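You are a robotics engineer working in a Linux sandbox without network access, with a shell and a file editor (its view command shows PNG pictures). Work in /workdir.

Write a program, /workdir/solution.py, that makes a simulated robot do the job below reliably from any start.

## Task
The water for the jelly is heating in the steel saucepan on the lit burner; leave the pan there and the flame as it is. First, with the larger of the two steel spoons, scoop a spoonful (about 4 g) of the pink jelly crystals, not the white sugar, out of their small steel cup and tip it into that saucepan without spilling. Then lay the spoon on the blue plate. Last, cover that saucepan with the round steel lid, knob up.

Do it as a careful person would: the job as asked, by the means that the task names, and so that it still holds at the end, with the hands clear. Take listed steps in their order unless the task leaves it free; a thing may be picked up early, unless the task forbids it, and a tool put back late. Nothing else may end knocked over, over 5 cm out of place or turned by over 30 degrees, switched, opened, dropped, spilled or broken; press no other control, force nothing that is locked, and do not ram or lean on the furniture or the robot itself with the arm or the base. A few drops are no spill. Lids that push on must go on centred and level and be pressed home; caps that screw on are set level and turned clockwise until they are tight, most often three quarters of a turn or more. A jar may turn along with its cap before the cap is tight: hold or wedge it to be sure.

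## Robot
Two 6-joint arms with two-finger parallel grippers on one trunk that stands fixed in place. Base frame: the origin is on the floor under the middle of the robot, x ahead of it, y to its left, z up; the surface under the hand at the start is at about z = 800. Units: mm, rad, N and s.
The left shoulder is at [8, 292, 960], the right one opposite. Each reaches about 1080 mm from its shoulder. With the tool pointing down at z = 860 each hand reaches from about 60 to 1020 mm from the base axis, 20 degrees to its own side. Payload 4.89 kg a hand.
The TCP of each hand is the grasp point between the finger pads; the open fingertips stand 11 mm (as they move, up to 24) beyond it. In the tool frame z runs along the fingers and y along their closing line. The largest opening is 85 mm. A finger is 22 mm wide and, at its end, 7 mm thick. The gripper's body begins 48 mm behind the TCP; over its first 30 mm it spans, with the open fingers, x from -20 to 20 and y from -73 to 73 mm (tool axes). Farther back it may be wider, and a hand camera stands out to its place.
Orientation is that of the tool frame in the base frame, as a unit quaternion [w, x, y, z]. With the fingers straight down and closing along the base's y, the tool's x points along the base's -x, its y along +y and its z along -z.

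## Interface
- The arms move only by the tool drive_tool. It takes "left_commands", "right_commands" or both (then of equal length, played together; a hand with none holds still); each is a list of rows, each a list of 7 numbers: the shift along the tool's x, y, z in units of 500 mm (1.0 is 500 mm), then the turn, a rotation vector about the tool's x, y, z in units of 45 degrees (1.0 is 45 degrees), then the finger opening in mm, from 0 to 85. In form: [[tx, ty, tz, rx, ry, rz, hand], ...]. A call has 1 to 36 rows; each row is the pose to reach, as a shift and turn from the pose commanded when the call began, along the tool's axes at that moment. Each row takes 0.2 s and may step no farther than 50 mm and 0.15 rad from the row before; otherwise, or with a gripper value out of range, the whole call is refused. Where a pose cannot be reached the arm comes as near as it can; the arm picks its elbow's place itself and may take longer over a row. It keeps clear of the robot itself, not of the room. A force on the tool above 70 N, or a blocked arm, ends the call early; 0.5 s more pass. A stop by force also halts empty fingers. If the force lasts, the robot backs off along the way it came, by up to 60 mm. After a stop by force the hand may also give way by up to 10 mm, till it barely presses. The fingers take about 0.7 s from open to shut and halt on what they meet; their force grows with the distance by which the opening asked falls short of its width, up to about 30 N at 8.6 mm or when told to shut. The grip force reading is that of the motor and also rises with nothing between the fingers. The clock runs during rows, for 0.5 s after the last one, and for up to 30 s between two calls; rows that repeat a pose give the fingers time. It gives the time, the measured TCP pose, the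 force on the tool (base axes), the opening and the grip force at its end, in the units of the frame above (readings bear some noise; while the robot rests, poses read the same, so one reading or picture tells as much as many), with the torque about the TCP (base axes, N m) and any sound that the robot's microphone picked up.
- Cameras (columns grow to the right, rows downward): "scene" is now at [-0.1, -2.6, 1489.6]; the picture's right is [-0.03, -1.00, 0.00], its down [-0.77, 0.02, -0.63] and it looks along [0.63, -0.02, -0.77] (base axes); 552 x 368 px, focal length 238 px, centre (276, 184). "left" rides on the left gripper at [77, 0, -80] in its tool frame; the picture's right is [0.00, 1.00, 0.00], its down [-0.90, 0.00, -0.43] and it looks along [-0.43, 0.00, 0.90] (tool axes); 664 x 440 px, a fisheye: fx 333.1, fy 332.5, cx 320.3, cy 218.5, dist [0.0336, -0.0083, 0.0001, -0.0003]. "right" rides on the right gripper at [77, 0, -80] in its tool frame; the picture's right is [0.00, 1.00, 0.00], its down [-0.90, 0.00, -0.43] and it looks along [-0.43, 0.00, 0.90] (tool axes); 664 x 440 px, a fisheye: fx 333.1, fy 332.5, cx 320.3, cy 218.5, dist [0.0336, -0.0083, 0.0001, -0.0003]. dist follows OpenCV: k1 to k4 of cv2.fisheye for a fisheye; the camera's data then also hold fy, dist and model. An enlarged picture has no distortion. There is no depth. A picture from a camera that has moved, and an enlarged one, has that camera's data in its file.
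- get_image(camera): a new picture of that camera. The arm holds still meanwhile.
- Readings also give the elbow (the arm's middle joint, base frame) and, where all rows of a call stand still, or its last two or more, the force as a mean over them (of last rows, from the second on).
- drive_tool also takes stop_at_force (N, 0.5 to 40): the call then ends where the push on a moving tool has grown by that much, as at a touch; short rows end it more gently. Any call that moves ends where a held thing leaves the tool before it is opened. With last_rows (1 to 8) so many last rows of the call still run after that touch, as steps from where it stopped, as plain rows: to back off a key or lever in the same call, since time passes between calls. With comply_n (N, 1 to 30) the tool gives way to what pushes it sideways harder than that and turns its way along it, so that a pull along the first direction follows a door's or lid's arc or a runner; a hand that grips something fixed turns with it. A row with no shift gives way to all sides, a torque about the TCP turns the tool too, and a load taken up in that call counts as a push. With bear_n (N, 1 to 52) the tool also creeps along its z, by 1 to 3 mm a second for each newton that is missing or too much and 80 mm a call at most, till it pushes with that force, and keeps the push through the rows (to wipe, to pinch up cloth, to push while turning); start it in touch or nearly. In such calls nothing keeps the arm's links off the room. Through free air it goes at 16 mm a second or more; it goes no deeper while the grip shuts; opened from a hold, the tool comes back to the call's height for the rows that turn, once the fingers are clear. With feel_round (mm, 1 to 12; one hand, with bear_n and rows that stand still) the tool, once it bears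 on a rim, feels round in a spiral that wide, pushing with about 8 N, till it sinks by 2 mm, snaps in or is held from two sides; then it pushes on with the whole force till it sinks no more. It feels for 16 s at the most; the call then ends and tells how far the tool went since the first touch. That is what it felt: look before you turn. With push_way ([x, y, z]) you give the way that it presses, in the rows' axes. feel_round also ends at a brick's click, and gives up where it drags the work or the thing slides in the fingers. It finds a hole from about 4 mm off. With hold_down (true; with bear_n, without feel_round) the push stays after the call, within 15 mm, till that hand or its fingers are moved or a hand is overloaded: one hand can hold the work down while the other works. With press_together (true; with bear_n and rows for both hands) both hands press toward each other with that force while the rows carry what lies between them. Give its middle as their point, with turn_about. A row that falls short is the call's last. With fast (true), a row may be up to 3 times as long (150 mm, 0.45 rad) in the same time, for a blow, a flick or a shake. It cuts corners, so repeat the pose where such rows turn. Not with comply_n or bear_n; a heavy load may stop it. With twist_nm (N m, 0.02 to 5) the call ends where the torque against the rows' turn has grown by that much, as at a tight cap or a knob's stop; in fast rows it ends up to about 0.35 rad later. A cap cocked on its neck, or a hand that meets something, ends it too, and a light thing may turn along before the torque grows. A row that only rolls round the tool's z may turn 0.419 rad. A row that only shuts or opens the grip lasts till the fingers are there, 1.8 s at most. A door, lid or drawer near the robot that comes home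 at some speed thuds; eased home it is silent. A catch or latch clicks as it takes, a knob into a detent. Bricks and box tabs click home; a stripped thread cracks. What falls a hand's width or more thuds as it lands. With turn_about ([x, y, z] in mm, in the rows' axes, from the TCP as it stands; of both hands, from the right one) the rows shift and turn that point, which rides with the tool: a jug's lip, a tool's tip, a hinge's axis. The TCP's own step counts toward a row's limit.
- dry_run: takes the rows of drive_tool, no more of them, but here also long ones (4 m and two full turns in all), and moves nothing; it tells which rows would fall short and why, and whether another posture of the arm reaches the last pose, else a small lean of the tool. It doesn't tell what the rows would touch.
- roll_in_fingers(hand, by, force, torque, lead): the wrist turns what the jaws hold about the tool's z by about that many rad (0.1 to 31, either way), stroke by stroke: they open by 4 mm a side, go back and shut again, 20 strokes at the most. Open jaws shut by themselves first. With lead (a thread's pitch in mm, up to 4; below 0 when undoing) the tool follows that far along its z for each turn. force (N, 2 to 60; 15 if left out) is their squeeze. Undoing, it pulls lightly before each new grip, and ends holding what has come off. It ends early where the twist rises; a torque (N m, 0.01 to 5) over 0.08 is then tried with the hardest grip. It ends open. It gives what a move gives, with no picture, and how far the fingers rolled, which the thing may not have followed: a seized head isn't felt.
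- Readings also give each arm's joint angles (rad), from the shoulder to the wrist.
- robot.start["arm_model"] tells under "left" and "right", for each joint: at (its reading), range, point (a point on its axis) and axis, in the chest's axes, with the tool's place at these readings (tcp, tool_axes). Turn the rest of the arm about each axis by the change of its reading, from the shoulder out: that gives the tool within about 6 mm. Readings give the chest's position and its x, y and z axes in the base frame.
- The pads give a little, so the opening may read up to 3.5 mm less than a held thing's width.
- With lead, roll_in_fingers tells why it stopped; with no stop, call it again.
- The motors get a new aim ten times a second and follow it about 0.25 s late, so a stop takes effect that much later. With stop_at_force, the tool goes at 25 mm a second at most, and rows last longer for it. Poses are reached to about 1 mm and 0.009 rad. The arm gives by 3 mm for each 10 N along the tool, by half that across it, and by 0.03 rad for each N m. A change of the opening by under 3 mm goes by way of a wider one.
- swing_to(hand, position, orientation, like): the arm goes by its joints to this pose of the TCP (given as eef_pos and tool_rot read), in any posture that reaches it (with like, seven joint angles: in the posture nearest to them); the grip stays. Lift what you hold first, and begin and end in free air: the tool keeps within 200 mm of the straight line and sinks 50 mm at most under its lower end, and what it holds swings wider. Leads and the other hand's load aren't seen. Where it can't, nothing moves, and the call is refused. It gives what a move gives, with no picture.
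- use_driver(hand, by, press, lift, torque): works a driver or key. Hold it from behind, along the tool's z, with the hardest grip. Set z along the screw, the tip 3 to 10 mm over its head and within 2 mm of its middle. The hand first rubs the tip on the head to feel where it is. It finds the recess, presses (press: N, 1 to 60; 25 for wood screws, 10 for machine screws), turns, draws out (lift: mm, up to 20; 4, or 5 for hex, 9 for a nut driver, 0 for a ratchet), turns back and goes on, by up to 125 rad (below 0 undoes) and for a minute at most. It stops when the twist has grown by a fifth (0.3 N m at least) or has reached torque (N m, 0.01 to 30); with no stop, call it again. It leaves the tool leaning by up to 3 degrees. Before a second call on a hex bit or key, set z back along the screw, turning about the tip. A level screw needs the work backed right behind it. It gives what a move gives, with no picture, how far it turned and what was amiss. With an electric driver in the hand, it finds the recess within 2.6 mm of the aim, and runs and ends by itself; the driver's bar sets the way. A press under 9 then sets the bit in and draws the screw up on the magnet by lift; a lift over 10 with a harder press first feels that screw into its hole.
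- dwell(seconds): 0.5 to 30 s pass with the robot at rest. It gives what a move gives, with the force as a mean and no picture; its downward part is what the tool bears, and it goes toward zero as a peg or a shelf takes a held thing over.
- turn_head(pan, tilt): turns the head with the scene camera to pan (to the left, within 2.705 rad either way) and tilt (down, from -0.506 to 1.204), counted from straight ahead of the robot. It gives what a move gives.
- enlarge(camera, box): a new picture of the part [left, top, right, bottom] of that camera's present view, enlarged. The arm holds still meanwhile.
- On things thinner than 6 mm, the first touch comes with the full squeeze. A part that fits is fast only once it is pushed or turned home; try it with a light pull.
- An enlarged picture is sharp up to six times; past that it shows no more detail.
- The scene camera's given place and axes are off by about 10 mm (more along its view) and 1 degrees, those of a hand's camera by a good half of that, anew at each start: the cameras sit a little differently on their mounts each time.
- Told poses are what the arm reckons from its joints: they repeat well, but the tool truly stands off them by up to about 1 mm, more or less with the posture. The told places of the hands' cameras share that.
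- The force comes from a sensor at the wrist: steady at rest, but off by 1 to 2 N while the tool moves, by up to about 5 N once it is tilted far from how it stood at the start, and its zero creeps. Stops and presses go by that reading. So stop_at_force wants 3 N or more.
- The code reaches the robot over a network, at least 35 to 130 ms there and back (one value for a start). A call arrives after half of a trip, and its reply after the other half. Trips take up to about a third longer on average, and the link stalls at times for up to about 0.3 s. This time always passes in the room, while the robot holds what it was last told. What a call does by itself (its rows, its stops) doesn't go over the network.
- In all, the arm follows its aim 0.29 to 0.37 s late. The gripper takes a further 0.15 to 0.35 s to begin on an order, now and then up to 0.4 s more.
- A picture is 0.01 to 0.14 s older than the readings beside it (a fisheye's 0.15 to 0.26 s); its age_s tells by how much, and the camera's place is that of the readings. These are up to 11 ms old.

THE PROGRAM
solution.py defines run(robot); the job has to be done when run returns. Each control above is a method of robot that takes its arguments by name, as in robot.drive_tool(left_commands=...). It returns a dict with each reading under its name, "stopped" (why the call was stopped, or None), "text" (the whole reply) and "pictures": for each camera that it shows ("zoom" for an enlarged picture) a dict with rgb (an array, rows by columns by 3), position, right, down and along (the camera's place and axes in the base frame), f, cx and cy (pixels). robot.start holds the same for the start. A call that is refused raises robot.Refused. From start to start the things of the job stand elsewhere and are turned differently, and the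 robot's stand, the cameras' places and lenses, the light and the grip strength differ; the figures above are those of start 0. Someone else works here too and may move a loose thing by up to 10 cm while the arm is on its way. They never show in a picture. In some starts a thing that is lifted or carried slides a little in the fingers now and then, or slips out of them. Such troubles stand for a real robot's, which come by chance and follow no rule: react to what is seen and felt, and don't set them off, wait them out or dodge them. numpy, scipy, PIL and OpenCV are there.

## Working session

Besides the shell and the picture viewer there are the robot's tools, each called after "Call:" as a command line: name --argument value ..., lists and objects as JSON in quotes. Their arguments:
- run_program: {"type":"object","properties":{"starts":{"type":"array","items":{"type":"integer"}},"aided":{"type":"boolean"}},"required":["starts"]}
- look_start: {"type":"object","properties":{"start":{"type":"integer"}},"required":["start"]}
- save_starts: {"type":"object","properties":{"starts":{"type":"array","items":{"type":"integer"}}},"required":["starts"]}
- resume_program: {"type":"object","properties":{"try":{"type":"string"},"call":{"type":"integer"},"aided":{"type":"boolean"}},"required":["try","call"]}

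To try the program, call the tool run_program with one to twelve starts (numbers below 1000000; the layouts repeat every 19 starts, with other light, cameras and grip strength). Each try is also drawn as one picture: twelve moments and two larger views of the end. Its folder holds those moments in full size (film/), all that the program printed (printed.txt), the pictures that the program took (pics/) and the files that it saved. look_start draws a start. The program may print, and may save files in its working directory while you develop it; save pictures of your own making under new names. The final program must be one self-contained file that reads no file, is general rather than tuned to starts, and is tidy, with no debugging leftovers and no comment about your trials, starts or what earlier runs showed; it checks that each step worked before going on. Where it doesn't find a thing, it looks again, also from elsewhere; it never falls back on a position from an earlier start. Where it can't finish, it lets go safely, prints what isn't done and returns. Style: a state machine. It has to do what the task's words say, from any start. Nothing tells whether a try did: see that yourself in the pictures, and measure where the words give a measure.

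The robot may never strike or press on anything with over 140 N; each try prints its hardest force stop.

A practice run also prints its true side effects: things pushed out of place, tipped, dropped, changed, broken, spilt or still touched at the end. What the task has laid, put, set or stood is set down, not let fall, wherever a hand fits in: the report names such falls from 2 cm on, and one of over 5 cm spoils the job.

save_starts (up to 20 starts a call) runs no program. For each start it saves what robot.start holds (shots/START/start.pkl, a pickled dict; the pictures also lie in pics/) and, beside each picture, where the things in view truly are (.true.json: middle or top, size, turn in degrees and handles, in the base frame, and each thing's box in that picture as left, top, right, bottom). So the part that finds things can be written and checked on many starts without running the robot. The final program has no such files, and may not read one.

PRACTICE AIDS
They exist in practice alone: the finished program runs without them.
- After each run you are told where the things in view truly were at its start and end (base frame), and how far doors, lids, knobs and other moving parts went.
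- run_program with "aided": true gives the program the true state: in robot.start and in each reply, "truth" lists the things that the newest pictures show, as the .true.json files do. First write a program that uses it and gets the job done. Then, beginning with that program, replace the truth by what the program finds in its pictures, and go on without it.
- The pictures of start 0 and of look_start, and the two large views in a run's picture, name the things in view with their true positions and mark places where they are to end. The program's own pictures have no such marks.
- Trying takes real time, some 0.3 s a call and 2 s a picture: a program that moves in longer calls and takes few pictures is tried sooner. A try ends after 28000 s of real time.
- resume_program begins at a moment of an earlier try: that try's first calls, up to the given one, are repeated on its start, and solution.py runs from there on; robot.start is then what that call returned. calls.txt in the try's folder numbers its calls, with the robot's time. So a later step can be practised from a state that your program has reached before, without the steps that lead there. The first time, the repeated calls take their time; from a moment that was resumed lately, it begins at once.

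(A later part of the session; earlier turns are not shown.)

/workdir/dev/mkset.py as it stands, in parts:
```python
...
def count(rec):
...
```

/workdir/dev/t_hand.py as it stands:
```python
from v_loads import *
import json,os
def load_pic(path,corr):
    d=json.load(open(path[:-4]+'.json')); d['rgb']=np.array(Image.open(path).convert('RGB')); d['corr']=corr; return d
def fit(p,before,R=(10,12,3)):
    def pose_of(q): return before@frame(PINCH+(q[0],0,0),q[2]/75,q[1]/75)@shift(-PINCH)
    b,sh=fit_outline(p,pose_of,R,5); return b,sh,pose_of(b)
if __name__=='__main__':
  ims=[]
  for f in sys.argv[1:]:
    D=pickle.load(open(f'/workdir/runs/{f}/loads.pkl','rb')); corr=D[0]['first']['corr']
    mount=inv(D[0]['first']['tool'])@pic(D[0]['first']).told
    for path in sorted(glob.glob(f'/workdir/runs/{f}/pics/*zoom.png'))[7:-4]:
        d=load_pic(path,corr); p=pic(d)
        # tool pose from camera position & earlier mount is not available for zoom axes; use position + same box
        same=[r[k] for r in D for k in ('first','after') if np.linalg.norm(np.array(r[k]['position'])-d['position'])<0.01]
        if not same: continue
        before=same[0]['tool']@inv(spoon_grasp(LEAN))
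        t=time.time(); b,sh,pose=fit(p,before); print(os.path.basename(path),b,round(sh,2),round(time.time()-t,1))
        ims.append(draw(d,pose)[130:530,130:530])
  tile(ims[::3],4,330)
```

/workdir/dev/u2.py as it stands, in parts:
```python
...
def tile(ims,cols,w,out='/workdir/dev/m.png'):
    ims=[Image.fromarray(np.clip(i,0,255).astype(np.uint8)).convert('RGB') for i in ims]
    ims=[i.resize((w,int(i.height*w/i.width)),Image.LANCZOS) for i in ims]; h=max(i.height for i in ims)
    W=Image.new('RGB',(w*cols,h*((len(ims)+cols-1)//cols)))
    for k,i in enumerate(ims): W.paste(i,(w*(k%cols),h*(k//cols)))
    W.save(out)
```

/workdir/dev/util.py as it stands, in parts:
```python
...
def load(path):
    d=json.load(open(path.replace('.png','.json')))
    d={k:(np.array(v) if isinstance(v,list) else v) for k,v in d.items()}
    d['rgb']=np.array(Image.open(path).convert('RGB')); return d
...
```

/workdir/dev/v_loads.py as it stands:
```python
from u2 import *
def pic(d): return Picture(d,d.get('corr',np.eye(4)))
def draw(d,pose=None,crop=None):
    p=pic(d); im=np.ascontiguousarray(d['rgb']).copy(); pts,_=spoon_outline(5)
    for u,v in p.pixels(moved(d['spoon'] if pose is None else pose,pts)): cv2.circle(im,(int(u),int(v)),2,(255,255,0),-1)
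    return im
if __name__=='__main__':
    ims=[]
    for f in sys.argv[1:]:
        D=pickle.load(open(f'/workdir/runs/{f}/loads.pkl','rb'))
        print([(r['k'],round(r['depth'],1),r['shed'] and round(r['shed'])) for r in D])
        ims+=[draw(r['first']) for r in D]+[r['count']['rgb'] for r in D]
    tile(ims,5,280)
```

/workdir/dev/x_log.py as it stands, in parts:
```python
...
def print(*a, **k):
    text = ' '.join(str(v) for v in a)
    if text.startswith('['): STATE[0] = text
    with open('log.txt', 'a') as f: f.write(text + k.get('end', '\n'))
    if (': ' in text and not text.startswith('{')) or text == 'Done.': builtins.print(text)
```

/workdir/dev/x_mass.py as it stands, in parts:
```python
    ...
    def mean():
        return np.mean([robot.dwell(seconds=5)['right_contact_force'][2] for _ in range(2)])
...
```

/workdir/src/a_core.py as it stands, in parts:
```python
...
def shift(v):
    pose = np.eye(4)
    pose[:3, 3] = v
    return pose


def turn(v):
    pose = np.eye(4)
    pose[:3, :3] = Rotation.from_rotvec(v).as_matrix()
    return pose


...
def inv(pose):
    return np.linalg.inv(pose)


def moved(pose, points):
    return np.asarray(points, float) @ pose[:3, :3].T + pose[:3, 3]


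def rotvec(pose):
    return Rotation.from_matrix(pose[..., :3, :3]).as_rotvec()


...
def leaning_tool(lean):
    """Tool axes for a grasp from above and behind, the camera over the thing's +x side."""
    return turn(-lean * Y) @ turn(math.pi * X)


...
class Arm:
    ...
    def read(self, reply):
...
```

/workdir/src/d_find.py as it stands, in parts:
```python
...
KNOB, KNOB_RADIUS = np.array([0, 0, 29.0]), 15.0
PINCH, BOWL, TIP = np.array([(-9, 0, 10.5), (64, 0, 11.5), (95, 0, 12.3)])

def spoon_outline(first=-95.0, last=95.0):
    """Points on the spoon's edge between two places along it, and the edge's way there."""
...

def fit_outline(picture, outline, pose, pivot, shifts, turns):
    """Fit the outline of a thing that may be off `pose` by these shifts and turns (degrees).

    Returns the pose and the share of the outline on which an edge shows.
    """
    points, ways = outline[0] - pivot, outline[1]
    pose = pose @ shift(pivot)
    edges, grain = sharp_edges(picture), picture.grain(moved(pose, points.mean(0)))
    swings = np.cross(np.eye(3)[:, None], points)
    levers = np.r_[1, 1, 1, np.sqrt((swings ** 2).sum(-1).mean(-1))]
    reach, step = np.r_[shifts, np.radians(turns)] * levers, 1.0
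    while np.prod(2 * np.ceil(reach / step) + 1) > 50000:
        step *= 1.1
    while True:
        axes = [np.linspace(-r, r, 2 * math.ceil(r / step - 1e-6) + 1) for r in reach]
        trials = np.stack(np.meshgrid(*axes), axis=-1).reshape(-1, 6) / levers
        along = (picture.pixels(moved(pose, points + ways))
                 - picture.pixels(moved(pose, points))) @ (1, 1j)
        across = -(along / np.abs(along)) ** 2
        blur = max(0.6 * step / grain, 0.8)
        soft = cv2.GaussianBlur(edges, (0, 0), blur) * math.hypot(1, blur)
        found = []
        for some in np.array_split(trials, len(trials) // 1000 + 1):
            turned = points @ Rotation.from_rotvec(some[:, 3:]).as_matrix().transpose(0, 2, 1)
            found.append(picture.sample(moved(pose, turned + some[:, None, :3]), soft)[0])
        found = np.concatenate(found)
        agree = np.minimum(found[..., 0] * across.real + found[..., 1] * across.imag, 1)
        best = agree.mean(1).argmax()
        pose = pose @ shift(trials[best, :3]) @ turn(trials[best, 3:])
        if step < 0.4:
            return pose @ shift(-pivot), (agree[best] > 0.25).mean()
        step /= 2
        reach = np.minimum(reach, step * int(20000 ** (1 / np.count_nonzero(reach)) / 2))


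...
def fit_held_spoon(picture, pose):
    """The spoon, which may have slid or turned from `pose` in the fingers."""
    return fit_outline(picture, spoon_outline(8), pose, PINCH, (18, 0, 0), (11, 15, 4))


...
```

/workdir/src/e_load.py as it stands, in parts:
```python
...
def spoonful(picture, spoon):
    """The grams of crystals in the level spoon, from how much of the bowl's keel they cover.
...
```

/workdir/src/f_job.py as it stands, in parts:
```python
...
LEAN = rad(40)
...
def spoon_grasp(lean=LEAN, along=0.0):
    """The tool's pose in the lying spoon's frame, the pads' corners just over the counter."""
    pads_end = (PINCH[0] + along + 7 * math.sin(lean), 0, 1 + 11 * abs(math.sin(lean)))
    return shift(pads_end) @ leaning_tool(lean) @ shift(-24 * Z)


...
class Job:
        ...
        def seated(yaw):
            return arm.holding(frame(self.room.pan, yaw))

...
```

Call:
run_program --starts '[76,77,78,79,80,81,82,83]'

```text
start 76: the program ran to its end; ended at 424 s after 164 calls; force stops 0; side effects: none; picture: runs/021_start76/film.png
truly, at the start (base frame, mm): steel spoon middle [485.0, -45.0, 809.0], turned 3.0 degrees; steel cup of jelly crystals middle [496.0, 60.0, 821.0], turned 147.0 degrees; steel saucepan middle [797.0, 6.0, 970.0], turned 175.0 degrees; side plate middle [467.0, -272.0, 810.0], turned -16.0 degrees; saucepan lid middle [493.0, 371.0, 816.0], turned -9.0 degrees
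truly, at the end (base frame, mm): steel spoon middle [472.0, -274.0, 822.0], turned 112.0 degrees; steel cup of jelly crystals middle [496.0, 60.0, 821.0], turned 148.0 degrees; steel saucepan middle [797.0, 6.0, 970.0], turned 175.0 degrees; side plate middle [467.0, -272.0, 810.0], turned -16.0 degrees; saucepan lid middle [864.0, 0.0, 1006.0], turned 101.0 degrees
truly, parts that move: left burner knob turns from 0 (shut) to 140 (open) degrees: 90 at the start, 90 to 90 on the way, 90 at the end; right burner knob turns from 0 (shut) to 140 (open) degrees: 0 at the start, 0 to 0 on the way, 0 at the end; right crockery cupboard door turns from 0 (shut) to 108 (open) degrees: 0 at the start, 0 to 0 on the way, 0 at the end
Done.

start 77: the program ran to its end; ended at 502 s after 207 calls; force stops 0; side effects: none; picture: runs/021_start77/film.png
truly, at the start (base frame, mm): steel spoon middle [601.0, -66.0, 809.0], turned 26.0 degrees; steel cup of jelly crystals middle [649.0, 79.0, 821.0], turned 169.0 degrees; steel saucepan middle [847.0, 6.0, 970.0], turned 175.0 degrees; side plate middle [575.0, -282.0, 810.0], turned 145.0 degrees; saucepan lid middle [528.0, 299.0, 816.0], turned -44.0 degrees; right burner knob middle [729.0, -352.0, 856.0], turned to 0.0 degrees (shut 0.0, open 140.0)
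truly, at the end (base frame, mm): steel spoon middle [577.0, -282.0, 822.0], turned 81.0 degrees; steel cup of jelly crystals middle [649.0, 79.0, 821.0], turned 169.0 degrees; steel saucepan middle [847.0, 6.0, 970.0], turned 175.0 degrees; side plate middle [575.0, -282.0, 810.0], turned 145.0 degrees; saucepan lid middle [915.0, 2.0, 1006.0], turned 53.0 degrees
truly, parts that move: right burner knob turns from 0 (shut) to 140 (open) degrees: 0 at the start, 0 to 0 on the way, 0 at the end; left burner knob turns from 0 (shut) to 140 (open) degrees: 90 at the start, 90 to 90 on the way, 90 at the end; right crockery cupboard door turns from 0 (shut) to 108 (open) degrees: 0 at the start, 0 to 0 on the way, 0 at the end
take_spoon: right arm: what it held has slipped out
relay_spoon: right arm: what it held has slipped out
take_spoon: right arm: what it held has slipped out
take_spoon: the spoon is not where it was
take_spoon: right arm: what it held has slipped out
Done.

start 78: the program ran to its end; ended at 386 s after 155 calls; force stops 0; side effects: none; picture: runs/021_start78/film.png
truly, at the start (base frame, mm): steel spoon middle [440.0, -112.0, 809.0], turned -11.0 degrees; steel cup of jelly crystals middle [515.0, 89.0, 821.0], turned 121.0 degrees; steel saucepan middle [797.0, 6.0, 970.0], turned 175.0 degrees; side plate middle [535.0, -320.0, 810.0], turned 73.0 degrees; saucepan lid middle [504.0, 361.0, 816.0], turned -59.0 degrees; right burner knob middle [679.0, -352.0, 856.0], turned to 0.0 degrees (shut 0.0, open 140.0)
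truly, at the end (base frame, mm): steel spoon middle [534.0, -319.0, 822.0], turned 89.0 degrees; steel cup of jelly crystals middle [515.0, 89.0, 821.0], turned 121.0 degrees; steel saucepan middle [797.0, 6.0, 970.0], turned 175.0 degrees; side plate middle [535.0, -320.0, 810.0], turned 73.0 degrees; saucepan lid middle [864.0, 2.0, 1006.0], turned 51.0 degrees
truly, parts that move: right burner knob turns from 0 (shut) to 140 (open) degrees: 0 at the start, 0 to 0 on the way, 0 at the end; left burner knob turns from 0 (shut) to 140 (open) degrees: 90 at the start, 90 to 90 on the way, 90 at the end; right crockery cupboard door turns from 0 (shut) to 108 (open) degrees: 0 at the start, 0 to 0 on the way, 0 at the end; store cupboard door turns from 0 (shut) to 108 (open) degrees: 0 at the start, 0 to 0 on the way, 0 at the end
take_spoon: the spoon is not where it was
Done.

start 79: the program ran to its end; ended at 306 s after 128 calls; force stops 0; side effects: none; picture: runs/021_start79/film.png
truly, at the start (base frame, mm): steel spoon middle [491.0, -31.0, 809.0], turned 15.0 degrees; steel cup of jelly crystals middle [466.0, 97.0, 821.0], turned 178.0 degrees; steel saucepan middle [747.0, 6.0, 970.0], turned 175.0 degrees; side plate middle [424.0, -254.0, 810.0], turned -41.0 degrees; saucepan lid middle [465.0, 424.0, 816.0], turned 54.0 degrees; left burner knob middle [629.0, 3.0, 856.0], turned to 90.0 degrees (shut 0.0, open 140.0); right burner knob middle [629.0, -352.0, 856.0], turned to 0.0 degrees (shut 0.0, open 140.0)
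truly, at the end (base frame, mm): steel spoon middle [426.0, -256.0, 822.0], turned 100.0 degrees; steel cup of jelly crystals middle [466.0, 97.0, 821.0], turned 178.0 degrees; steel saucepan middle [747.0, 6.0, 970.0], turned 175.0 degrees; side plate middle [424.0, -254.0, 810.0], turned -41.0 degrees; saucepan lid middle [814.0, 2.0, 1006.0], turned 161.0 degrees
truly, parts that move: left burner knob turns from 0 (shut) to 140 (open) degrees: 90 at the start, 90 to 90 on the way, 90 at the end; right burner knob turns from 0 (shut) to 140 (open) degrees: 0 at the start, 0 to 0 on the way, 0 at the end; right crockery cupboard door turns from 0 (shut) to 108 (open) degrees: 0 at the start, 0 to 0 on the way, 0 at the end
take_lid: the fingers missed the knob
Done.

start 80: the program ran to its end; ended at 672 s after 285 calls; force stops 0; side effects: none; picture: runs/021_start80/film.png
truly, at the start (base frame, mm): steel spoon middle [557.0, -11.0, 809.0], turned -32.0 degrees; steel cup of jelly crystals middle [573.0, 217.0, 821.0], turned -103.0 degrees; steel saucepan middle [797.0, 56.0, 970.0], turned 175.0 degrees; side plate middle [499.0, -240.0, 810.0], turned -79.0 degrees; saucepan lid middle [518.0, 388.0, 816.0], turned -108.0 degrees; left burner knob middle [679.0, 53.0, 856.0], turned to 90.0 degrees (shut 0.0, open 140.0); right burner knob middle [679.0, -302.0, 856.0], turned to 0.0 degrees (shut 0.0, open 140.0)
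truly, at the end (base frame, mm): steel spoon middle [500.0, -240.0, 823.0], turned 90.0 degrees; steel cup of jelly crystals middle [573.0, 217.0, 821.0], turned -103.0 degrees; steel saucepan middle [797.0, 56.0, 970.0], turned 175.0 degrees; side plate middle [499.0, -240.0, 810.0], turned -79.0 degrees; saucepan lid middle [866.0, 50.0, 1006.0], turned 12.0 degrees
truly, parts that move: left burner knob turns from 0 (shut) to 140 (open) degrees: 90 at the start, 90 to 90 on the way, 90 at the end; right burner knob turns from 0 (shut) to 140 (open) degrees: 0 at the start, 0 to 0 on the way, 0 at the end; right crockery cupboard door turns from 0 (shut) to 108 (open) degrees: 0 at the start, 0 to 0 on the way, 0 at the end
take_spoon: the spoon is not where it was
Done.

start 81: the program ran to its end; ended at 277 s after 116 calls; force stops 0; side effects: none; picture: runs/021_start81/film.png
truly, at the start (base frame, mm): steel spoon middle [521.0, -64.0, 809.0], turned 14.0 degrees; steel cup of jelly crystals middle [577.0, 79.0, 821.0], turned 167.0 degrees; steel saucepan middle [797.0, 6.0, 970.0], turned 175.0 degrees; side plate middle [539.0, -314.0, 810.0], turned 18.0 degrees; saucepan lid middle [519.0, 325.0, 816.0], turned -11.0 degrees; left burner knob middle [679.0, 3.0, 856.0], turned to 90.0 degrees (shut 0.0, open 140.0); right burner knob middle [679.0, -352.0, 856.0], turned to 0.0 degrees (shut 0.0, open 140.0); gas stove middle [855.0, -188.0, 845.0], turned -90.0 degrees
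truly, at the end (base frame, mm): steel spoon middle [540.0, -314.0, 822.0], turned 80.0 degrees; steel cup of jelly crystals middle [577.0, 79.0, 821.0], turned 167.0 degrees; steel saucepan middle [797.0, 6.0, 970.0], turned 175.0 degrees; side plate middle [539.0, -314.0, 810.0], turned 18.0 degrees; saucepan lid middle [864.0, 2.0, 1006.0], turned 99.0 degrees
truly, parts that move: left burner knob turns from 0 (shut) to 140 (open) degrees: 90 at the start, 90 to 90 on the way, 90 at the end; right burner knob turns from 0 (shut) to 140 (open) degrees: 0 at the start, 0 to 0 on the way, 0 at the end; right crockery cupboard door turns from 0 (shut) to 108 (open) degrees: 0 at the start, 0 to 0 on the way, 0 at the end; store cupboard door turns from 0 (shut) to 108 (open) degrees: 0 at the start, 0 to 0 on the way, 0 at the end
Done.

start 82: the program ran to its end; ended at 318 s after 128 calls; force stops 0; side effects: none; picture: runs/021_start82/film.png
truly, at the start (base frame, mm): steel spoon middle [636.0, 19.0, 809.0], turned -2.0 degrees; steel cup of jelly crystals middle [462.0, 103.0, 821.0], turned -129.0 degrees; steel saucepan middle [847.0, 6.0, 970.0], turned 175.0 degrees; side plate middle [619.0, -133.0, 810.0], turned 94.0 degrees; saucepan lid middle [515.0, 364.0, 816.0], turned 91.0 degrees
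truly, at the end (base frame, mm): steel spoon middle [619.0, -133.0, 822.0], turned 79.0 degrees; steel cup of jelly crystals middle [462.0, 103.0, 821.0], turned -129.0 degrees; steel saucepan middle [847.0, 6.0, 970.0], turned 175.0 degrees; side plate middle [619.0, -133.0, 810.0], turned 94.0 degrees; saucepan lid middle [915.0, 2.0, 1006.0], turned -170.0 degrees
truly, parts that move: left burner knob turns from 0 (shut) to 140 (open) degrees: 90 at the start, 90 to 90 on the way, 90 at the end; right burner knob turns from 0 (shut) to 140 (open) degrees: 0 at the start, 0 to 0 on the way, 0 at the end; right crockery cupboard door turns from 0 (shut) to 108 (open) degrees: 0 at the start, 0 to 0 on the way, 0 at the end
take_lid: the fingers missed the knob
Done.

start 83: the program ran to its end; ended at 314 s after 128 calls; force stops 0; side effects: none; picture: runs/021_start83/film.png
truly, at the start (base frame, mm): steel spoon middle [523.0, 26.0, 809.0], turned 159.0 degrees; steel cup of jelly crystals middle [466.0, 154.0, 821.0], turned -177.0 degrees; steel saucepan middle [797.0, 56.0, 970.0], turned 175.0 degrees; side plate middle [544.0, -244.0, 810.0], turned 174.0 degrees; saucepan lid middle [565.0, 309.0, 816.0], turned -91.0 degrees; left burner knob middle [679.0, 53.0, 856.0], turned to 90.0 degrees (shut 0.0, open 140.0)
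truly, at the end (base frame, mm): steel spoon middle [543.0, -244.0, 822.0], turned 90.0 degrees; steel cup of jelly crystals middle [466.0, 154.0, 821.0], turned -177.0 degrees; steel saucepan middle [797.0, 56.0, 970.0], turned 175.0 degrees; side plate middle [544.0, -244.0, 810.0], turned 174.0 degrees; saucepan lid middle [864.0, 52.0, 1006.0], turned 19.0 degrees
truly, parts that move: left burner knob turns from 0 (shut) to 140 (open) degrees: 90 at the start, 90 to 90 on the way, 90 at the end; right burner knob turns from 0 (shut) to 140 (open) degrees: 0 at the start, 0 to 0 on the way, 0 at the end; right crockery cupboard door turns from 0 (shut) to 108 (open) degrees: 0 at the start, 0 to 0 on the way, 0 at the end
take_spoon: the spoon is not where it was
Done.
```

```bash
cd /workdir && cat > dev/dg.sh <<'EOF'
#!/bin/bash
# digest of logs: dg.sh RUN [width]
for d in /workdir/runs/$1*; do echo "== $(basename $d)"; grep -o -E "\[(relay_spoon|shed|put_lid_back|give_up)\]|(lid )?in hand \[.*|[a-z_]+: (right|left|the|no|some|crys).*|gripped.*|spoon \[.*|spoonful.*|seated.*|lid down.*|touched.*" $d/log.txt | tr -s ' ' | sed 's/\[ /[/g; s/ \]/]/g; s/\. / /g; s/\.\]/]/g; s/lid in hand/LH/; s/in hand/H/; s/right arm: //; s/^gripped \([-0-9]*\)[.0-9]* \([A-Za-z]* \)\?\([0-9.]*\).*/G(\1 \2\3)/; s/^spoon \[ *\([0-9]*\)[.0-9]* *\([-0-9]*\)[.0-9]* .*\] \([-0-9]*\).*/S(\1,\2,\3)/; s/spoonful/=/; s/what it held has slipped out/SLIP/; s/^H \[\([-0-9]*\)[^]]*\] \(\[[^]]*\]\) [0-9.]* /H\1\2/' | grep -E "${3:-.}" | uniq | paste -sd'|' | cut -c1-${2:-1500}; done
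EOF
chmod +x dev/dg.sh; dev/dg.sh 021 1700
```

```text
== 021_start76
S(487,-45,3)|S(489,-45,3)|S(489,-45,2)|G(40 True 7.9)|H-1[1 -1 -0]7.9|H-13[7 5 -1]7.2|[relay_spoon]|S(480,-48,4)|S(483,-48,4)|S(482,-48,4)|G(40 True 7.9)|H-5[3 1 -0]7.6|H-14[8 5 -1]6.8|[relay_spoon]|S(478,-51,6)|S(480,-51,5)|S(481,-50,5)|G(40 True 7.9)|H-2[-0 -1 -0]7.9|H-3[4 -1 -1]7.9|H-4[3 -1 -1]7.9|H-2[3 -1 -1]7.9|= 6.72 0.0 41.0 0.0|[shed]|H-3[5 -1 -1]7.9|= 6.34 0.0 41.0 31.0|[shed]|H-2[5 -0 -1]7.9|= 6.6 0.0 41.0 34.0|[shed]|H-9[8 3 -1]7.2|= 6.43 0.0 41.0 37.0|[shed]|H-10[9 3 -2]7.2|= 6.4 0.0 41.0 40.0|[shed]|H-9[8 3 -2]7.2|= 6.49 0.0 41.0 43.0|[shed]|H-10[5 2 -1]7.2|= 6.33 0.0 41.0 46.0|[shed]|H-10[8 2 -1]7.2|= 5.24 0.0 41.0 49.0|[shed]|H-16[8 5 -2]6.8|= 3.32 0.0 41.0 52.0|H-16[8 6 -2]6.8|= 2.9 0.0 41.0 52.0|H-24[12 9 -3]6.1|= 0.0 0.0 41.0 52.0|H-23[7 10 -2]6.1|S(473,-274,113)|G(-80 31.0)|LH [0.4 0.7 0] [-0.4 -0 0] 1.0 30.2|LH [-0.5 -1.6 -0.4] [2.7 -1.2 0.1] 0.97 30.2|LH [-0.5 -1.5 -0.5] [2.7 -1.2 0.1] 0.9 30.2|lid down True [-0 0 -0.9] [1.6 0.1 0.7]|seated [0.5 -1.5 -2] [-0.3 0 0] 0.87
== 021_start77
S(601,-65,26)|S(601,-67,26)|G(25 False 8.3)|take_spoon: SLIP|S(597,-68,27)|S(599,-73,24)|S(596,-69,27)|G(25 False 8.3)|[relay_spoon]|relay_spoon: SLIP|S(581,-72,7)|S(583,-73,8)|S(584,-73,8)|G(40 True 8.0)|H-2[12 -1 2]8.0|[relay_spoon]|S(583,-73,8)|S(584,-73,7)|S(584,-74,8)|G(40 True 8.3)|take_spoon: SLIP|S(581,-74,8)|S(586,-88,9)|take_spoon: the spoon is not where it was|S(626,-96,4)|S(627,-97,4)|S(628,-97,4)|G(40 True 8.0)|take_spoon: SLIP|S(620,-95,4)|S(622,-95,4)|G(40 True 8.0)|H-2[3 -1 0]8.0|H-2[3 1 -0]8.0|H-2[1 0 -0]8.0|H-0[4 0 -1]8.0|= 6.31 0.0 41.0 0.0|[shed]|H-1[1 -1 -0]8.0|= 6.08 0.0 41.0 31.0|[shed]|H-0[4 4 -1]8.0|= 6.47 0.0 41.0 34.0|[shed]|H-12[4 12 -2]7.1|= 4.78 0.0 41.0 37.0|H-12[4 12 -2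]7.1|= 4.62 0.0 41.0 37.0|H-17[7 12 -2]6.8|= 0.0 0.0 41.0 37.0|H-22[4 15 -2]6.5|S(577,-280,80)|G(-80 31.3)|LH [0.4 -0 0.8] [0.8 0.4 0] 1.0 31.3|LH [-0.8 -0.6 -1.7] [6.7 -2.9 0.1] 0.99 31.3|LH [-0.5 -0.8 -1.3] [6.7 -2.5 0.1] 0.88 31.3|lid down True [0.3 -0.1 -0.8] [-1 -2.3 2.3]|seated [0.8 -0.8 -2] [0 0.3 0] 0.87
== 021_start78
S(439,-111,-10)|S(430,-109,-17)|take_spoon: the spoon is not where it was|S(456,-167,-17)|S(457,-166,-17)|S(457,-167,-17)|G(40 True 8.5)|H-0[-10 -0 -2]8.5|[relay_spoon]|S(457,-166,-17)|S(458,-165,-17)|S(458,-166,-17)|G(40 True 8.5)|H-0[-0 -1 -0]8.5|H0[-3 -1 0]8.5|H0[-5 -1 1]8.5|H-0[-7 -2 1]8.5|= 6.49 0.0 41.0 0.0|[shed]|H0[-4 -1 1]8.5|= 6.67 0.0 41.0 31.0|[shed]|H0[-2 -1 0]8.5|= 6.63 0.0 41.0 34.0|[shed]|H0[-4 -1 1]8.5|= 6.54 0.0 41.0 37.0|[shed]|H1[-4 -1 0]8.5|= 6.3 0.0 41.0 40.0|[shed]|H0[-2 -1 0]8.5|= 6.67 0.0 41.0 43.0|[shed]|H0[-2 -1 0]8.5|= 6.38 0.0 41.0 46.0|[shed]|H0[0 -1 -0]8.5|= 5.19 0.0 41.0 49.0|[shed]|H0[-2 -1 0]8.5|= 2.82 0.0 41.0 52.0|H0[-4 -1 0]8.5|H1[-5 -1 1]8.5|= 4.68 0.0 41.0 0.0|H1[-2 -1 0]8.5|= 4.98 0.0 41.0 0.0|H1[-3 -1 0]8.5|= 0.0 0.0 41.0 0.0|H1[-2 -1 0]8.5|S(533,-318,88)|G(-80 30.3)|LH [1.3 1.1 -0.3] [-0.4 0.4 0] 1.0 30.3|LH [1.2 1.9 -0.3] [-0 0 0] 0.92 30.3|LH [1.2 1.9 0.1] [-0 0.4 0] 0.86 30.3|lid down True [0.1 -0 -1.3] [-1 0.6 2.2]|seated [0.3 0.7 -2] [0.6 0.3 0] 0.86
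== 021_start79
S(490,-31,16)|S(492,-31,15)|S(493,-31,15)|G(40 True 8.4)|H-2[4 -1 -0]8.4|H-4[-0 4 1]8.1|H-8[-0 6 1]7.8|H-7[1 4 -0]7.8|= 5.03 0.0 41.0 0.0|[shed]|H-11[1 7 0]7.1|= 5.76 0.0 41.0 31.0|[shed]|H-14[-0 11 0]7.1|= 6.17 0.0 41.0 34.0|[shed]|H-15[-0 10 0]7.1|= 6.26 0.0 41.0 37.0|[shed]|H-15[-0 10 0]7.1|= 6.28 0.0 41.0 40.0|[shed]|H-15[-0 10 0]7.1|= 6.58 0.0 41.0 43.0|[shed]|H-15[-1 10 0]7.1|= 5.99 0.0 41.0 46.0|[shed]|H-19[-0 13 0]6.8|= 4.95 0.0 41.0 49.0|H-27[-2 18 0]5.9|= 4.76 0.0 41.0 49.0|H-30[1 23 -0]5.6|= 0.0 0.0 41.0 49.0|H-27[1 22 0]5.6|S(425,-256,100)|G(-80 0.0)|take_lid: the fingers missed the knob|G(-70 31.3)|LH [0.4 -0.8 0.4] [-0.4 0.4 -0] 1.0 31.3|LH [-0.2 0.8 -0.8] [-2.7 -5.1 0.1] 0.95 30.7|LH [-0.9 -0.1 -1.6] [-1.5 -6.4 0.2] 0.83 30.7|lid down True [-0.5 -0.1 -3.1] [-0.1 -1.1 1.2]|seated [0.5 0.5 -2] [0.3 0.6 -0] 0.89
== 021_start80
S(556,-12,-31)|S(557,-13,-31)|S(557,-12,-31)|G(40 True 8.5)|H-0[10 -1 -1]8.5|[relay_spoon]|S(556,-15,-30)|S(556,-16,-29)|S(557,-16,-30)|G(40 True 8.5)|H-1[11 -2 -0]8.5|[relay_spoon]|S(556,-18,-28)|S(568,-12,-25)|take_spoon: the spoon is not where it was|S(556,77,-26)|S(557,75,-26)|S(556,75,-25)|G(40 True 8.5)|H-1[17 -1 2]8.5|[relay_spoon]|S(556,73,-24)|S(556,72,-24)|S(557,72,-24)|G(40 True 8.5)|H-2[8 -2 -0]8.5|[relay_spoon]|S(558,70,-23)|S(558,69,-23)|S(559,69,-23)|G(40 True 8.1)|H-2[10 -1 -1]8.1|[relay_spoon]|S(559,67,-22)|S(559,66,-22)|S(560,66,-21)|G(40 True 8.5)|H-1[11 -1 -0]8.5|[relay_spoon]|S(560,64,-20)|S(560,63,-20)|S(561,64,-20)|G(40 True 8.5)|H-2[8 -1 -1]8.5|[relay_spoon]|S(560,62,-19)|S(561,61,-19)|G(40 True 8.5)|H-1[8 -1 -1]8.5|[relay_spoon]|S(560,60,-18)|S(561,59,-18)|S(562,59,-18)|G(40 True 8.1)|H-2[8 -2 -0]8.1|[relay_spoon]|S(562,57,-17)|S(563,56,-16)|G(40 True 8.5)|H-2[10 -1 -1]8.5|[relay_spoon]|S(564,55,-15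)|S(565,54,-15)|S(566,54,-15)|G(40 True 8.1)|H-3[7 -1 -1]8.1|H-3[3 -1 0]8.1|H-4[1 -1 0]8.1|H-3[3 -1 0]8.1|= 5.69 0.0 41.0 0.0|[shed]|H-3[2 -2 0]8.1|= 6.1 0.0 41.0 31.0|[shed]|H-3[3 -1 0]8.1|= 6.36 0.0 41.0 34.0|[shed]|H-3[2 -1 0]8.1|= 5.99 0.0 41.0 37.0|[shed]|H-3[2 -1 0]8.1|= 5.87 0.0 41.0 40.0|[shed]|H-3[2 -1 0]8.1|= 6.12 0.0 41.0 43.0|[shed]|H-3[2 -1 0]8.1|= 5.83 0.0 41.0 46.0|[shed]|H-3[3 -1 0]8.1|= 4.21 0.0 41.0 49.0|H-2[2 -1 0]8.1|= 3.78 0.0 41.0 49.0|H-2[0 -1 0]8.1|= 0.0 0.0 41.0 49.0|H-3[2 -1 0]8.1|S(500,-240,90)|G(-80 30.8)|LH [0 -0.4 1.2] [-0.4 -0.4 0] 1.0 30.8|LH [-1.2 -0.8 0.4] [0 -0.4 0] 0.91 30.8|LH [-1.2 -0.7 0.4] [-0.4 0 0] 0.84 30.8|lid down True [0.1 -0.5 -1.2] [-0.6 -0.5 -0.3]|seated [0.9 -0.9 -2] [-1.5 -0.9 -0] 0.83
== 021_start81
S(522,-63,14)|S(523,-62,14)|S(522,-63,14)|G(40 True 8.5)|H0[-4 -1 0]8.5|H0[-1 -1 -1]8.5|H0[-3 -1 -1]8.5|H1[-1 -1 -0]8.5|= 4.75 0.0 41.0 0.0|[shed]|H1[0 -1 -1]8.5|= 5.21 0.0 41.0 31.0|[shed]|H1[-1 -1 -0]8.5|= 5.34 0.0 41.0 34.0|[shed]|H2[-1 -0 -0]8.5|= 5.56 0.0 41.0 37.0|[shed]|H2[0 -1 -1]8.5|= 5.76 0.0 41.0 40.0|[shed]|H1[-4 -1 0]8.5|= 5.33 0.0 41.0 43.0|[shed]|H2[-1 -0 -0]8.5|= 5.24 0.0 41.0 46.0|[shed]|H1[0 -0 -0]8.5|= 4.07 0.0 41.0 49.0|H1[-0 -0 -0]8.5|= 3.63 0.0 41.0 49.0|H2[6 0 -1]8.5|= 0.0 0.0 41.0 49.0|H1[0 -0 -0]8.5|S(541,-313,80)|G(-80 31.2)|LH [1.3 1.5 0.4] [-0 0.4 0] 1.0 31.2|LH [1.9 0.8 0.1] [0 -0.4 0] 0.92 31.2|LH [1.9 0.4 0.1] [0.4 0.1 0] 0.8 31.2|lid down True [-0.1 0.3 -1.2] [0.9 -0.6 -0.3]|seated [0.8 0 -2] [0.6 0 0] 0.87
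== 021_start82
S(635,18,-2)|S(638,18,-2)|G(40 True 8.3)|H-1[3 -1 -0]8.3|H-1[-1 -0 1]8.3|H-1[1 -1 0]8.3|= 4.92 0.0 41.0 0.0|[shed]|H-0[-2 -1 1]8.3|= 5.24 0.0 41.0 31.0|[shed]|H-1[-2 -1 0]8.3|= 5.61 0.0 41.0 34.0|[shed]|H-1[-2 -1 1]8.3|= 5.67 0.0 41.0 37.0|[shed]|H-0[-3 -1 1]8.3|= 5.5 0.0 41.0 40.0|[shed]|H-0[1 -1 0]8.3|= 5.29 0.0 41.0 43.0|[shed]|H-0[-2 -1 1]8.3|= 5.33 0.0 41.0 46.0|[shed]|H-0[-3 -1 1]8.3|= 4.05 0.0 41.0 49.0|H-0[-3 -1 1]8.3|= 3.88 0.0 41.0 49.0|H0[-3 -1 1]8.3|= 0.0 0.0 41.0 49.0|H-0[-0 -1 1]8.3|S(618,-133,79)|G(-80 0.0)|take_lid: the fingers missed the knob|G(-90 31.4)|LH [0.4 -1.1 -0.8] [0.4 -0.9 0] 1.0 31.4|LH [-0.8 -0.4 -0] [0.8 -0.4 0] 0.85 31.4|LH [-0.4 0 -0.4] [0.4 -0 0] 0.84 31.4|lid down True [-0.2 -0.3 -1.9] [0.6 1.2 0.4]|seated [0.8 -0.5 -2] [0.3 0.3 -0] 0.9
== 021_start83
S(521,26,158)|S(520,26,158)|S(516,21,153)|take_spoon: the spoon is not where it was|S(525,-76,149)|S(524,-76,149)|S(524,-75,150)|G(40 True 8.6)|H-0[3 -1 -0]8.6|H-1[3 -1 1]8.6|H-1[-1 -1 1]8.6|H-1[-2 -3 0]8.6|= 5.55 0.0 41.0 0.0|[shed]|H-1[-1 -2 0]8.6|= 6.01 0.0 41.0 31.0|[shed]|H-1[-1 -2 0]8.6|= 6.29 0.0 41.0 34.0|[shed]|H-1[-1 -2 0]8.6|= 6.5 0.0 41.0 37.0|[shed]|H-1[-2 -2 0]8.6|= 6.14 0.0 41.0 40.0|[shed]|H-1[-1 -2 0]8.6|= 5.96 0.0 41.0 43.0|[shed]|H-1[-1 -2 0]8.6|= 5.76 0.0 41.0 46.0|[shed]|H-1[-2 -1 0]8.6|= 3.78 0.0 41.0 49.0|H-0[-2 -1 0]8.6|= 3.04 0.0 41.0 49.0|H-1[-2 -1 0]8.6|= 0.0 0.0 41.0 49.0|H-0[-2 -1 0]8.6|S(541,-242,89)|G(-70 31.2)|LH [0 -0 -0.4] [0.4 -0 -0] 1.0 31.2|LH [-0.1 0.3 -1.6] [0.8 -1.2 -0] 0.87 31.2|LH [-0.1 -0 -1.6] [0.8 -0.4 0] 0.79 31.2|lid down True [-0.2 -0.5 -3.1] [-1.4 1.8 0.3]|seated [0.3 0.3 -2] [0.8 0.3 0] 0.91
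```

```bash
cd /workdir/dev && cat > t_z.py <<'EOF'
from t_hand import *
S.print=lambda *a,**k:None
ims=[]
for f in ('021_start79','021_start76'):
    K=[k for k in pickle.load(open(f'/workdir/runs/{f}/kept.pkl','rb')) if k['tag']=='bowl']
    for i in (0,2,4,8,len(K)-3,len(K)-1):
        k=K[i]; p=pic(k)
        pose,sh=fit_outline(p,spoon_outline(8),k['spoon'],PINCH,(5,0,9),(5,8,1.5)); e=spoon_grasp()@inv(k['tool'])@pose; e0=spoon_grasp()@inv(k['tool'])@k['spoon']
        print(f[-2:],i,'4dof',(moved(e0,PINCH)-PINCH).round(1),np.degrees(rotvec(e0)).round(),'5dof',(moved(e,PINCH)-PINCH).round(1),np.degrees(rotvec(e)).round(),round(sh,2))
        if f.endswith('79') and i in (0,4,8,len(K)-1): ims.append(draw(k,pose))
tile(ims,4,390)
EOF
python3 t_z.py
```

```text
79 0 4dof [-2.  0.  0.] [ 4. -1. -0.] 5dof [-2.  -0.2  2.2] [ 3.  0. -0.] 0.92
79 2 4dof [-8.  0.  0.] [-0.  6.  1.] 5dof [-8.  -0.  -3.1] [1. 4. 0.] 0.88
79 4 4dof [-10.8   0.    0.2] [1. 7. 0.] 5dof [-10.5   0.2  -6.2] [ 1.  4. -0.] 0.82
79 8 4dof [-14.4   0.    0.7] [-0. 10.  0.] 5dof [-14.1   0.   -5.4] [-0.  8. -0.] 0.79
79 11 4dof [-24.8  -0.    3. ] [-2. 18.  0.] 5dof [-25.3  -0.1  -5.4] [-0. 13.  0.] 0.86
79 13 4dof [-22.9   0.    2.2] [ 1. 22.  0.] 5dof [-26.3  -0.   -3.7] [ 0. 17.  0.] 0.87
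76 0 4dof [-1.3  0.  -0. ] [ 1. -1. -0.] 5dof [-1.   0.  -1.3] [ 1. -2. -0.] 0.93
76 2 4dof [-5.5 -0.   0. ] [ 3.  1. -0.] 5dof [-5.5  0.1 -1.6] [ 3.  0. -0.] 0.93
76 4 4dof [-2.9  0.  -0. ] [-0. -1. -0.] 5dof [-2.6 -0.  -1.2] [-0. -2. -0.] 0.96
76 8 4dof [-3.2  0.  -0. ] [ 5. -1. -1.] 5dof [-3.   0.1 -0.6] [ 5. -1. -1.] 0.85
76 16 4dof [-16.3   0.3   0.3] [ 8.  6. -2.] 5dof [-16.3   0.7  -2.4] [11.  4. -2.] 0.86
76 18 4dof [-22.    0.4   0.7] [ 7. 10. -2.] 5dof [-25.2   1.4  -6.1] [ 7.  4. -2.] 0.89
```

View /workdir/dev/m.png

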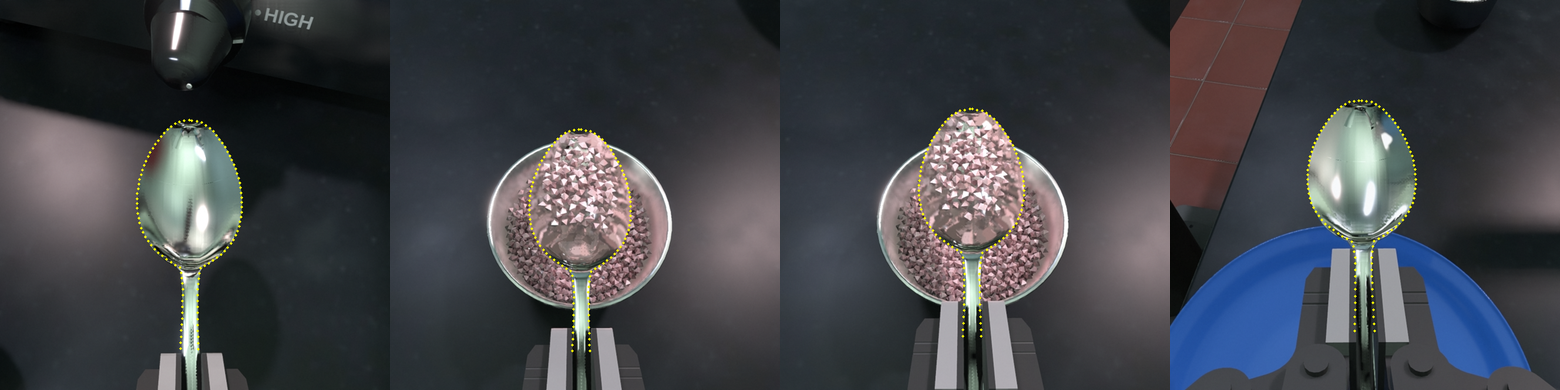

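```bash
cd /workdir && cp -r src dev/src_v4 && python3 - <<'EOF'
def rep(a,b,cnt=1):
    global s
    assert s.count(a)==cnt,(a,s.count(a)); s=s.replace(a,b)
s=open('src/d_find.py').read()
rep('np.array([(-9, 0, 10.5), (64','np.array([(10, 0, 14.6), (64')
rep('''def fit_outline(picture, outline, pose, pivot, shifts, turns):
    """Fit the outline of a thing that may be off `pose` by these shifts and turns (degrees).

    Returns the pose and the share of the outline on which an edge shows.
    """''','''def fit_outline(picture, outline, pose, pivot, shifts, turns, inertia=0.0):
    """Fit the outline of a thing that may be off `pose` by these shifts and turns (degrees).

    `inertia` favours the fit that moves it least.  Returns the pose and the share of the
    outline on which an edge shows.
    """''')
rep('''    reach, step = np.r_[shifts, np.radians(turns)] * levers, 1.0
''','''    reach, gone, step = np.r_[shifts, np.radians(turns)] * levers, np.zeros(6), 1.0
''')
rep('''        best = agree.mean(1).argmax()
        pose = pose @ shift(trials[best, :3]) @ turn(trials[best, 3:])
''','''        best = (agree.mean(1) - inertia * np.linalg.norm((gone + trials) * levers, axis=1)).argmax()
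        pose, gone = pose @ shift(trials[best, :3]) @ turn(trials[best, 3:]), gone + trials[best]
''')
rep('''    return fit_outline(picture, spoon_outline(8), pose, PINCH, (18, 0, 0), (11, 15, 4))''',
'''    return fit_outline(picture, spoon_outline(29), pose, PINCH, (14, 0, 7), (11, 15, 3), INERTIA)


INERTIA = 0.005''')
open('src/d_find.py','w').write(s)
EOF
cd dev && cat > t_z2.py <<'EOF'
from t_hand import *
S.print=lambda *a,**k:None
G=shift((-9+7*math.sin(LEAN),0,1+11*math.sin(LEAN)))@leaning_tool(LEAN)@shift(-24*Z)
for lam in (0,0.005,0.015):
  S.INERTIA=lam; print('lam',lam)
  for f in ('021_start79','021_start81','021_start82'):
    K=[k for k in pickle.load(open(f'/workdir/runs/{f}/kept.pkl','rb')) if k['tag']=='bowl']; held=inv(G); out=[]
    for k in K[:5]+K[-5:]:
        pose,sh=fit_held_spoon(pic(k),k['tool']@held); held=inv(k['tool'])@pose; e=G@held
        d=moved(e,BOWL)-BOWL; r=np.degrees(rotvec(e)); out.append(f'{d[0]:.0f},{d[2]:.0f} r{r[0]:.0f} p{r[1]:.0f} {sh*100:.0f}')
    print(f[-2:],' | '.join(out))
EOF
python3 t_z2.py
```

```text
lam 0
79 -2,2 r5 p-1 88 | -5,-5 r-1 p3 83 | -9,-7 r3 p6 82 | -7,-6 r3 p3 84 | -11,-11 r1 p5 79 | -14,-15 r2 p8 80 | -19,-18 r3 p9 83 | -27,-22 r0 p12 80 | -30,-27 r-1 p15 80 | -30,-27 r0 p15 90
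81 1,2 r-2 p-1 91 | 1,1 r-3 p-1 83 | -0,2 r-3 p0 84 | 2,1 r-4 p-1 73 | 2,0 r-4 p-2 76 | 3,-1 r-2 p-3 71 | 3,-1 r-2 p-3 73 | 2,-0 r-3 p1 78 | 2,-0 r-4 p-1 83 | 2,-0 r-2 p-0 91
82 -1,1 r4 p-1 91 | -1,0 r3 p-1 80 | -2,1 r3 p1 84 | -1,1 r2 p-1 78 | -1,1 r2 p-2 82 | -1,1 r5 p-3 80 | 0,-0 r-3 p-4 83 | 0,-1 r0 p-6 82 | -0,1 r2 p-2 87 | -1,1 r0 p-1 93
lam 0.005
79 -2,1 r3 p-2 88 | -5,-5 r-2 p3 84 | -8,-9 r1 p3 87 | -7,-7 r1 p2 84 | -11,-11 r1 p4 80 | -14,-16 r-0 p7 84 | -19,-19 r-3 p8 80 | -27,-22 r-2 p12 79 | -30,-27 r-1 p15 82 | -29,-26 r-2 p15 90
81 1,2 r-4 p-1 91 | 1,1 r-1 p-1 82 | -0,2 r-2 p-0 90 | 2,1 r-2 p-1 79 | 1,2 r0 p-1 76 | 3,0 r-2 p0 73 | 2,0 r-2 p-1 80 | 2,-1 r-2 p-1 73 | 2,0 r-2 p-1 83 | 2,-0 r-3 p-0 94
82 -1,1 r4 p-1 91 | -1,0 r3 p-1 80 | -2,0 r1 p-1 87 | -1,2 r2 p-1 84 | -2,2 r1 p-2 83 | -1,2 r4 p-1 78 | -0,1 r-2 p-2 82 | -0,0 r1 p-3 87 | -0,0 r0 p-3 90 | -0,1 r1 p-2 90
lam 0.015
79 -2,1 r4 p-1 90 | -5,-6 r-1 p2 85 | -8,-9 r0 p3 87 | -7,-7 r1 p2 82 | -11,-11 r1 p5 78 | -14,-15 r0 p7 82 | -19,-18 r-1 p9 77 | -27,-22 r-1 p12 82 | -30,-27 r-1 p15 80 | -30,-26 r-1 p15 88
81 1,2 r-4 p-1 91 | 1,1 r-1 p-1 82 | 0,1 r-2 p-1 87 | 1,2 r-0 p-1 80 | 1,1 r-0 p-1 79 | 2,1 r-1 p1 76 | 3,0 r0 p1 77 | 2,-0 r3 p0 77 | 2,-0 r4 p-0 85 | 2,-0 r1 p-0 91
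82 -1,1 r4 p-1 93 | -1,1 r-1 p-1 82 | -2,-0 r-2 p-1 84 | -1,1 r1 p-2 82 | -1,1 r-1 p-2 82 | -1,1 r-2 p-2 80 | -0,1 r-2 p-2 79 | -0,1 r-3 p-2 85 | -0,1 r2 p-2 83 | -0,1 r-2 p-2 91
```

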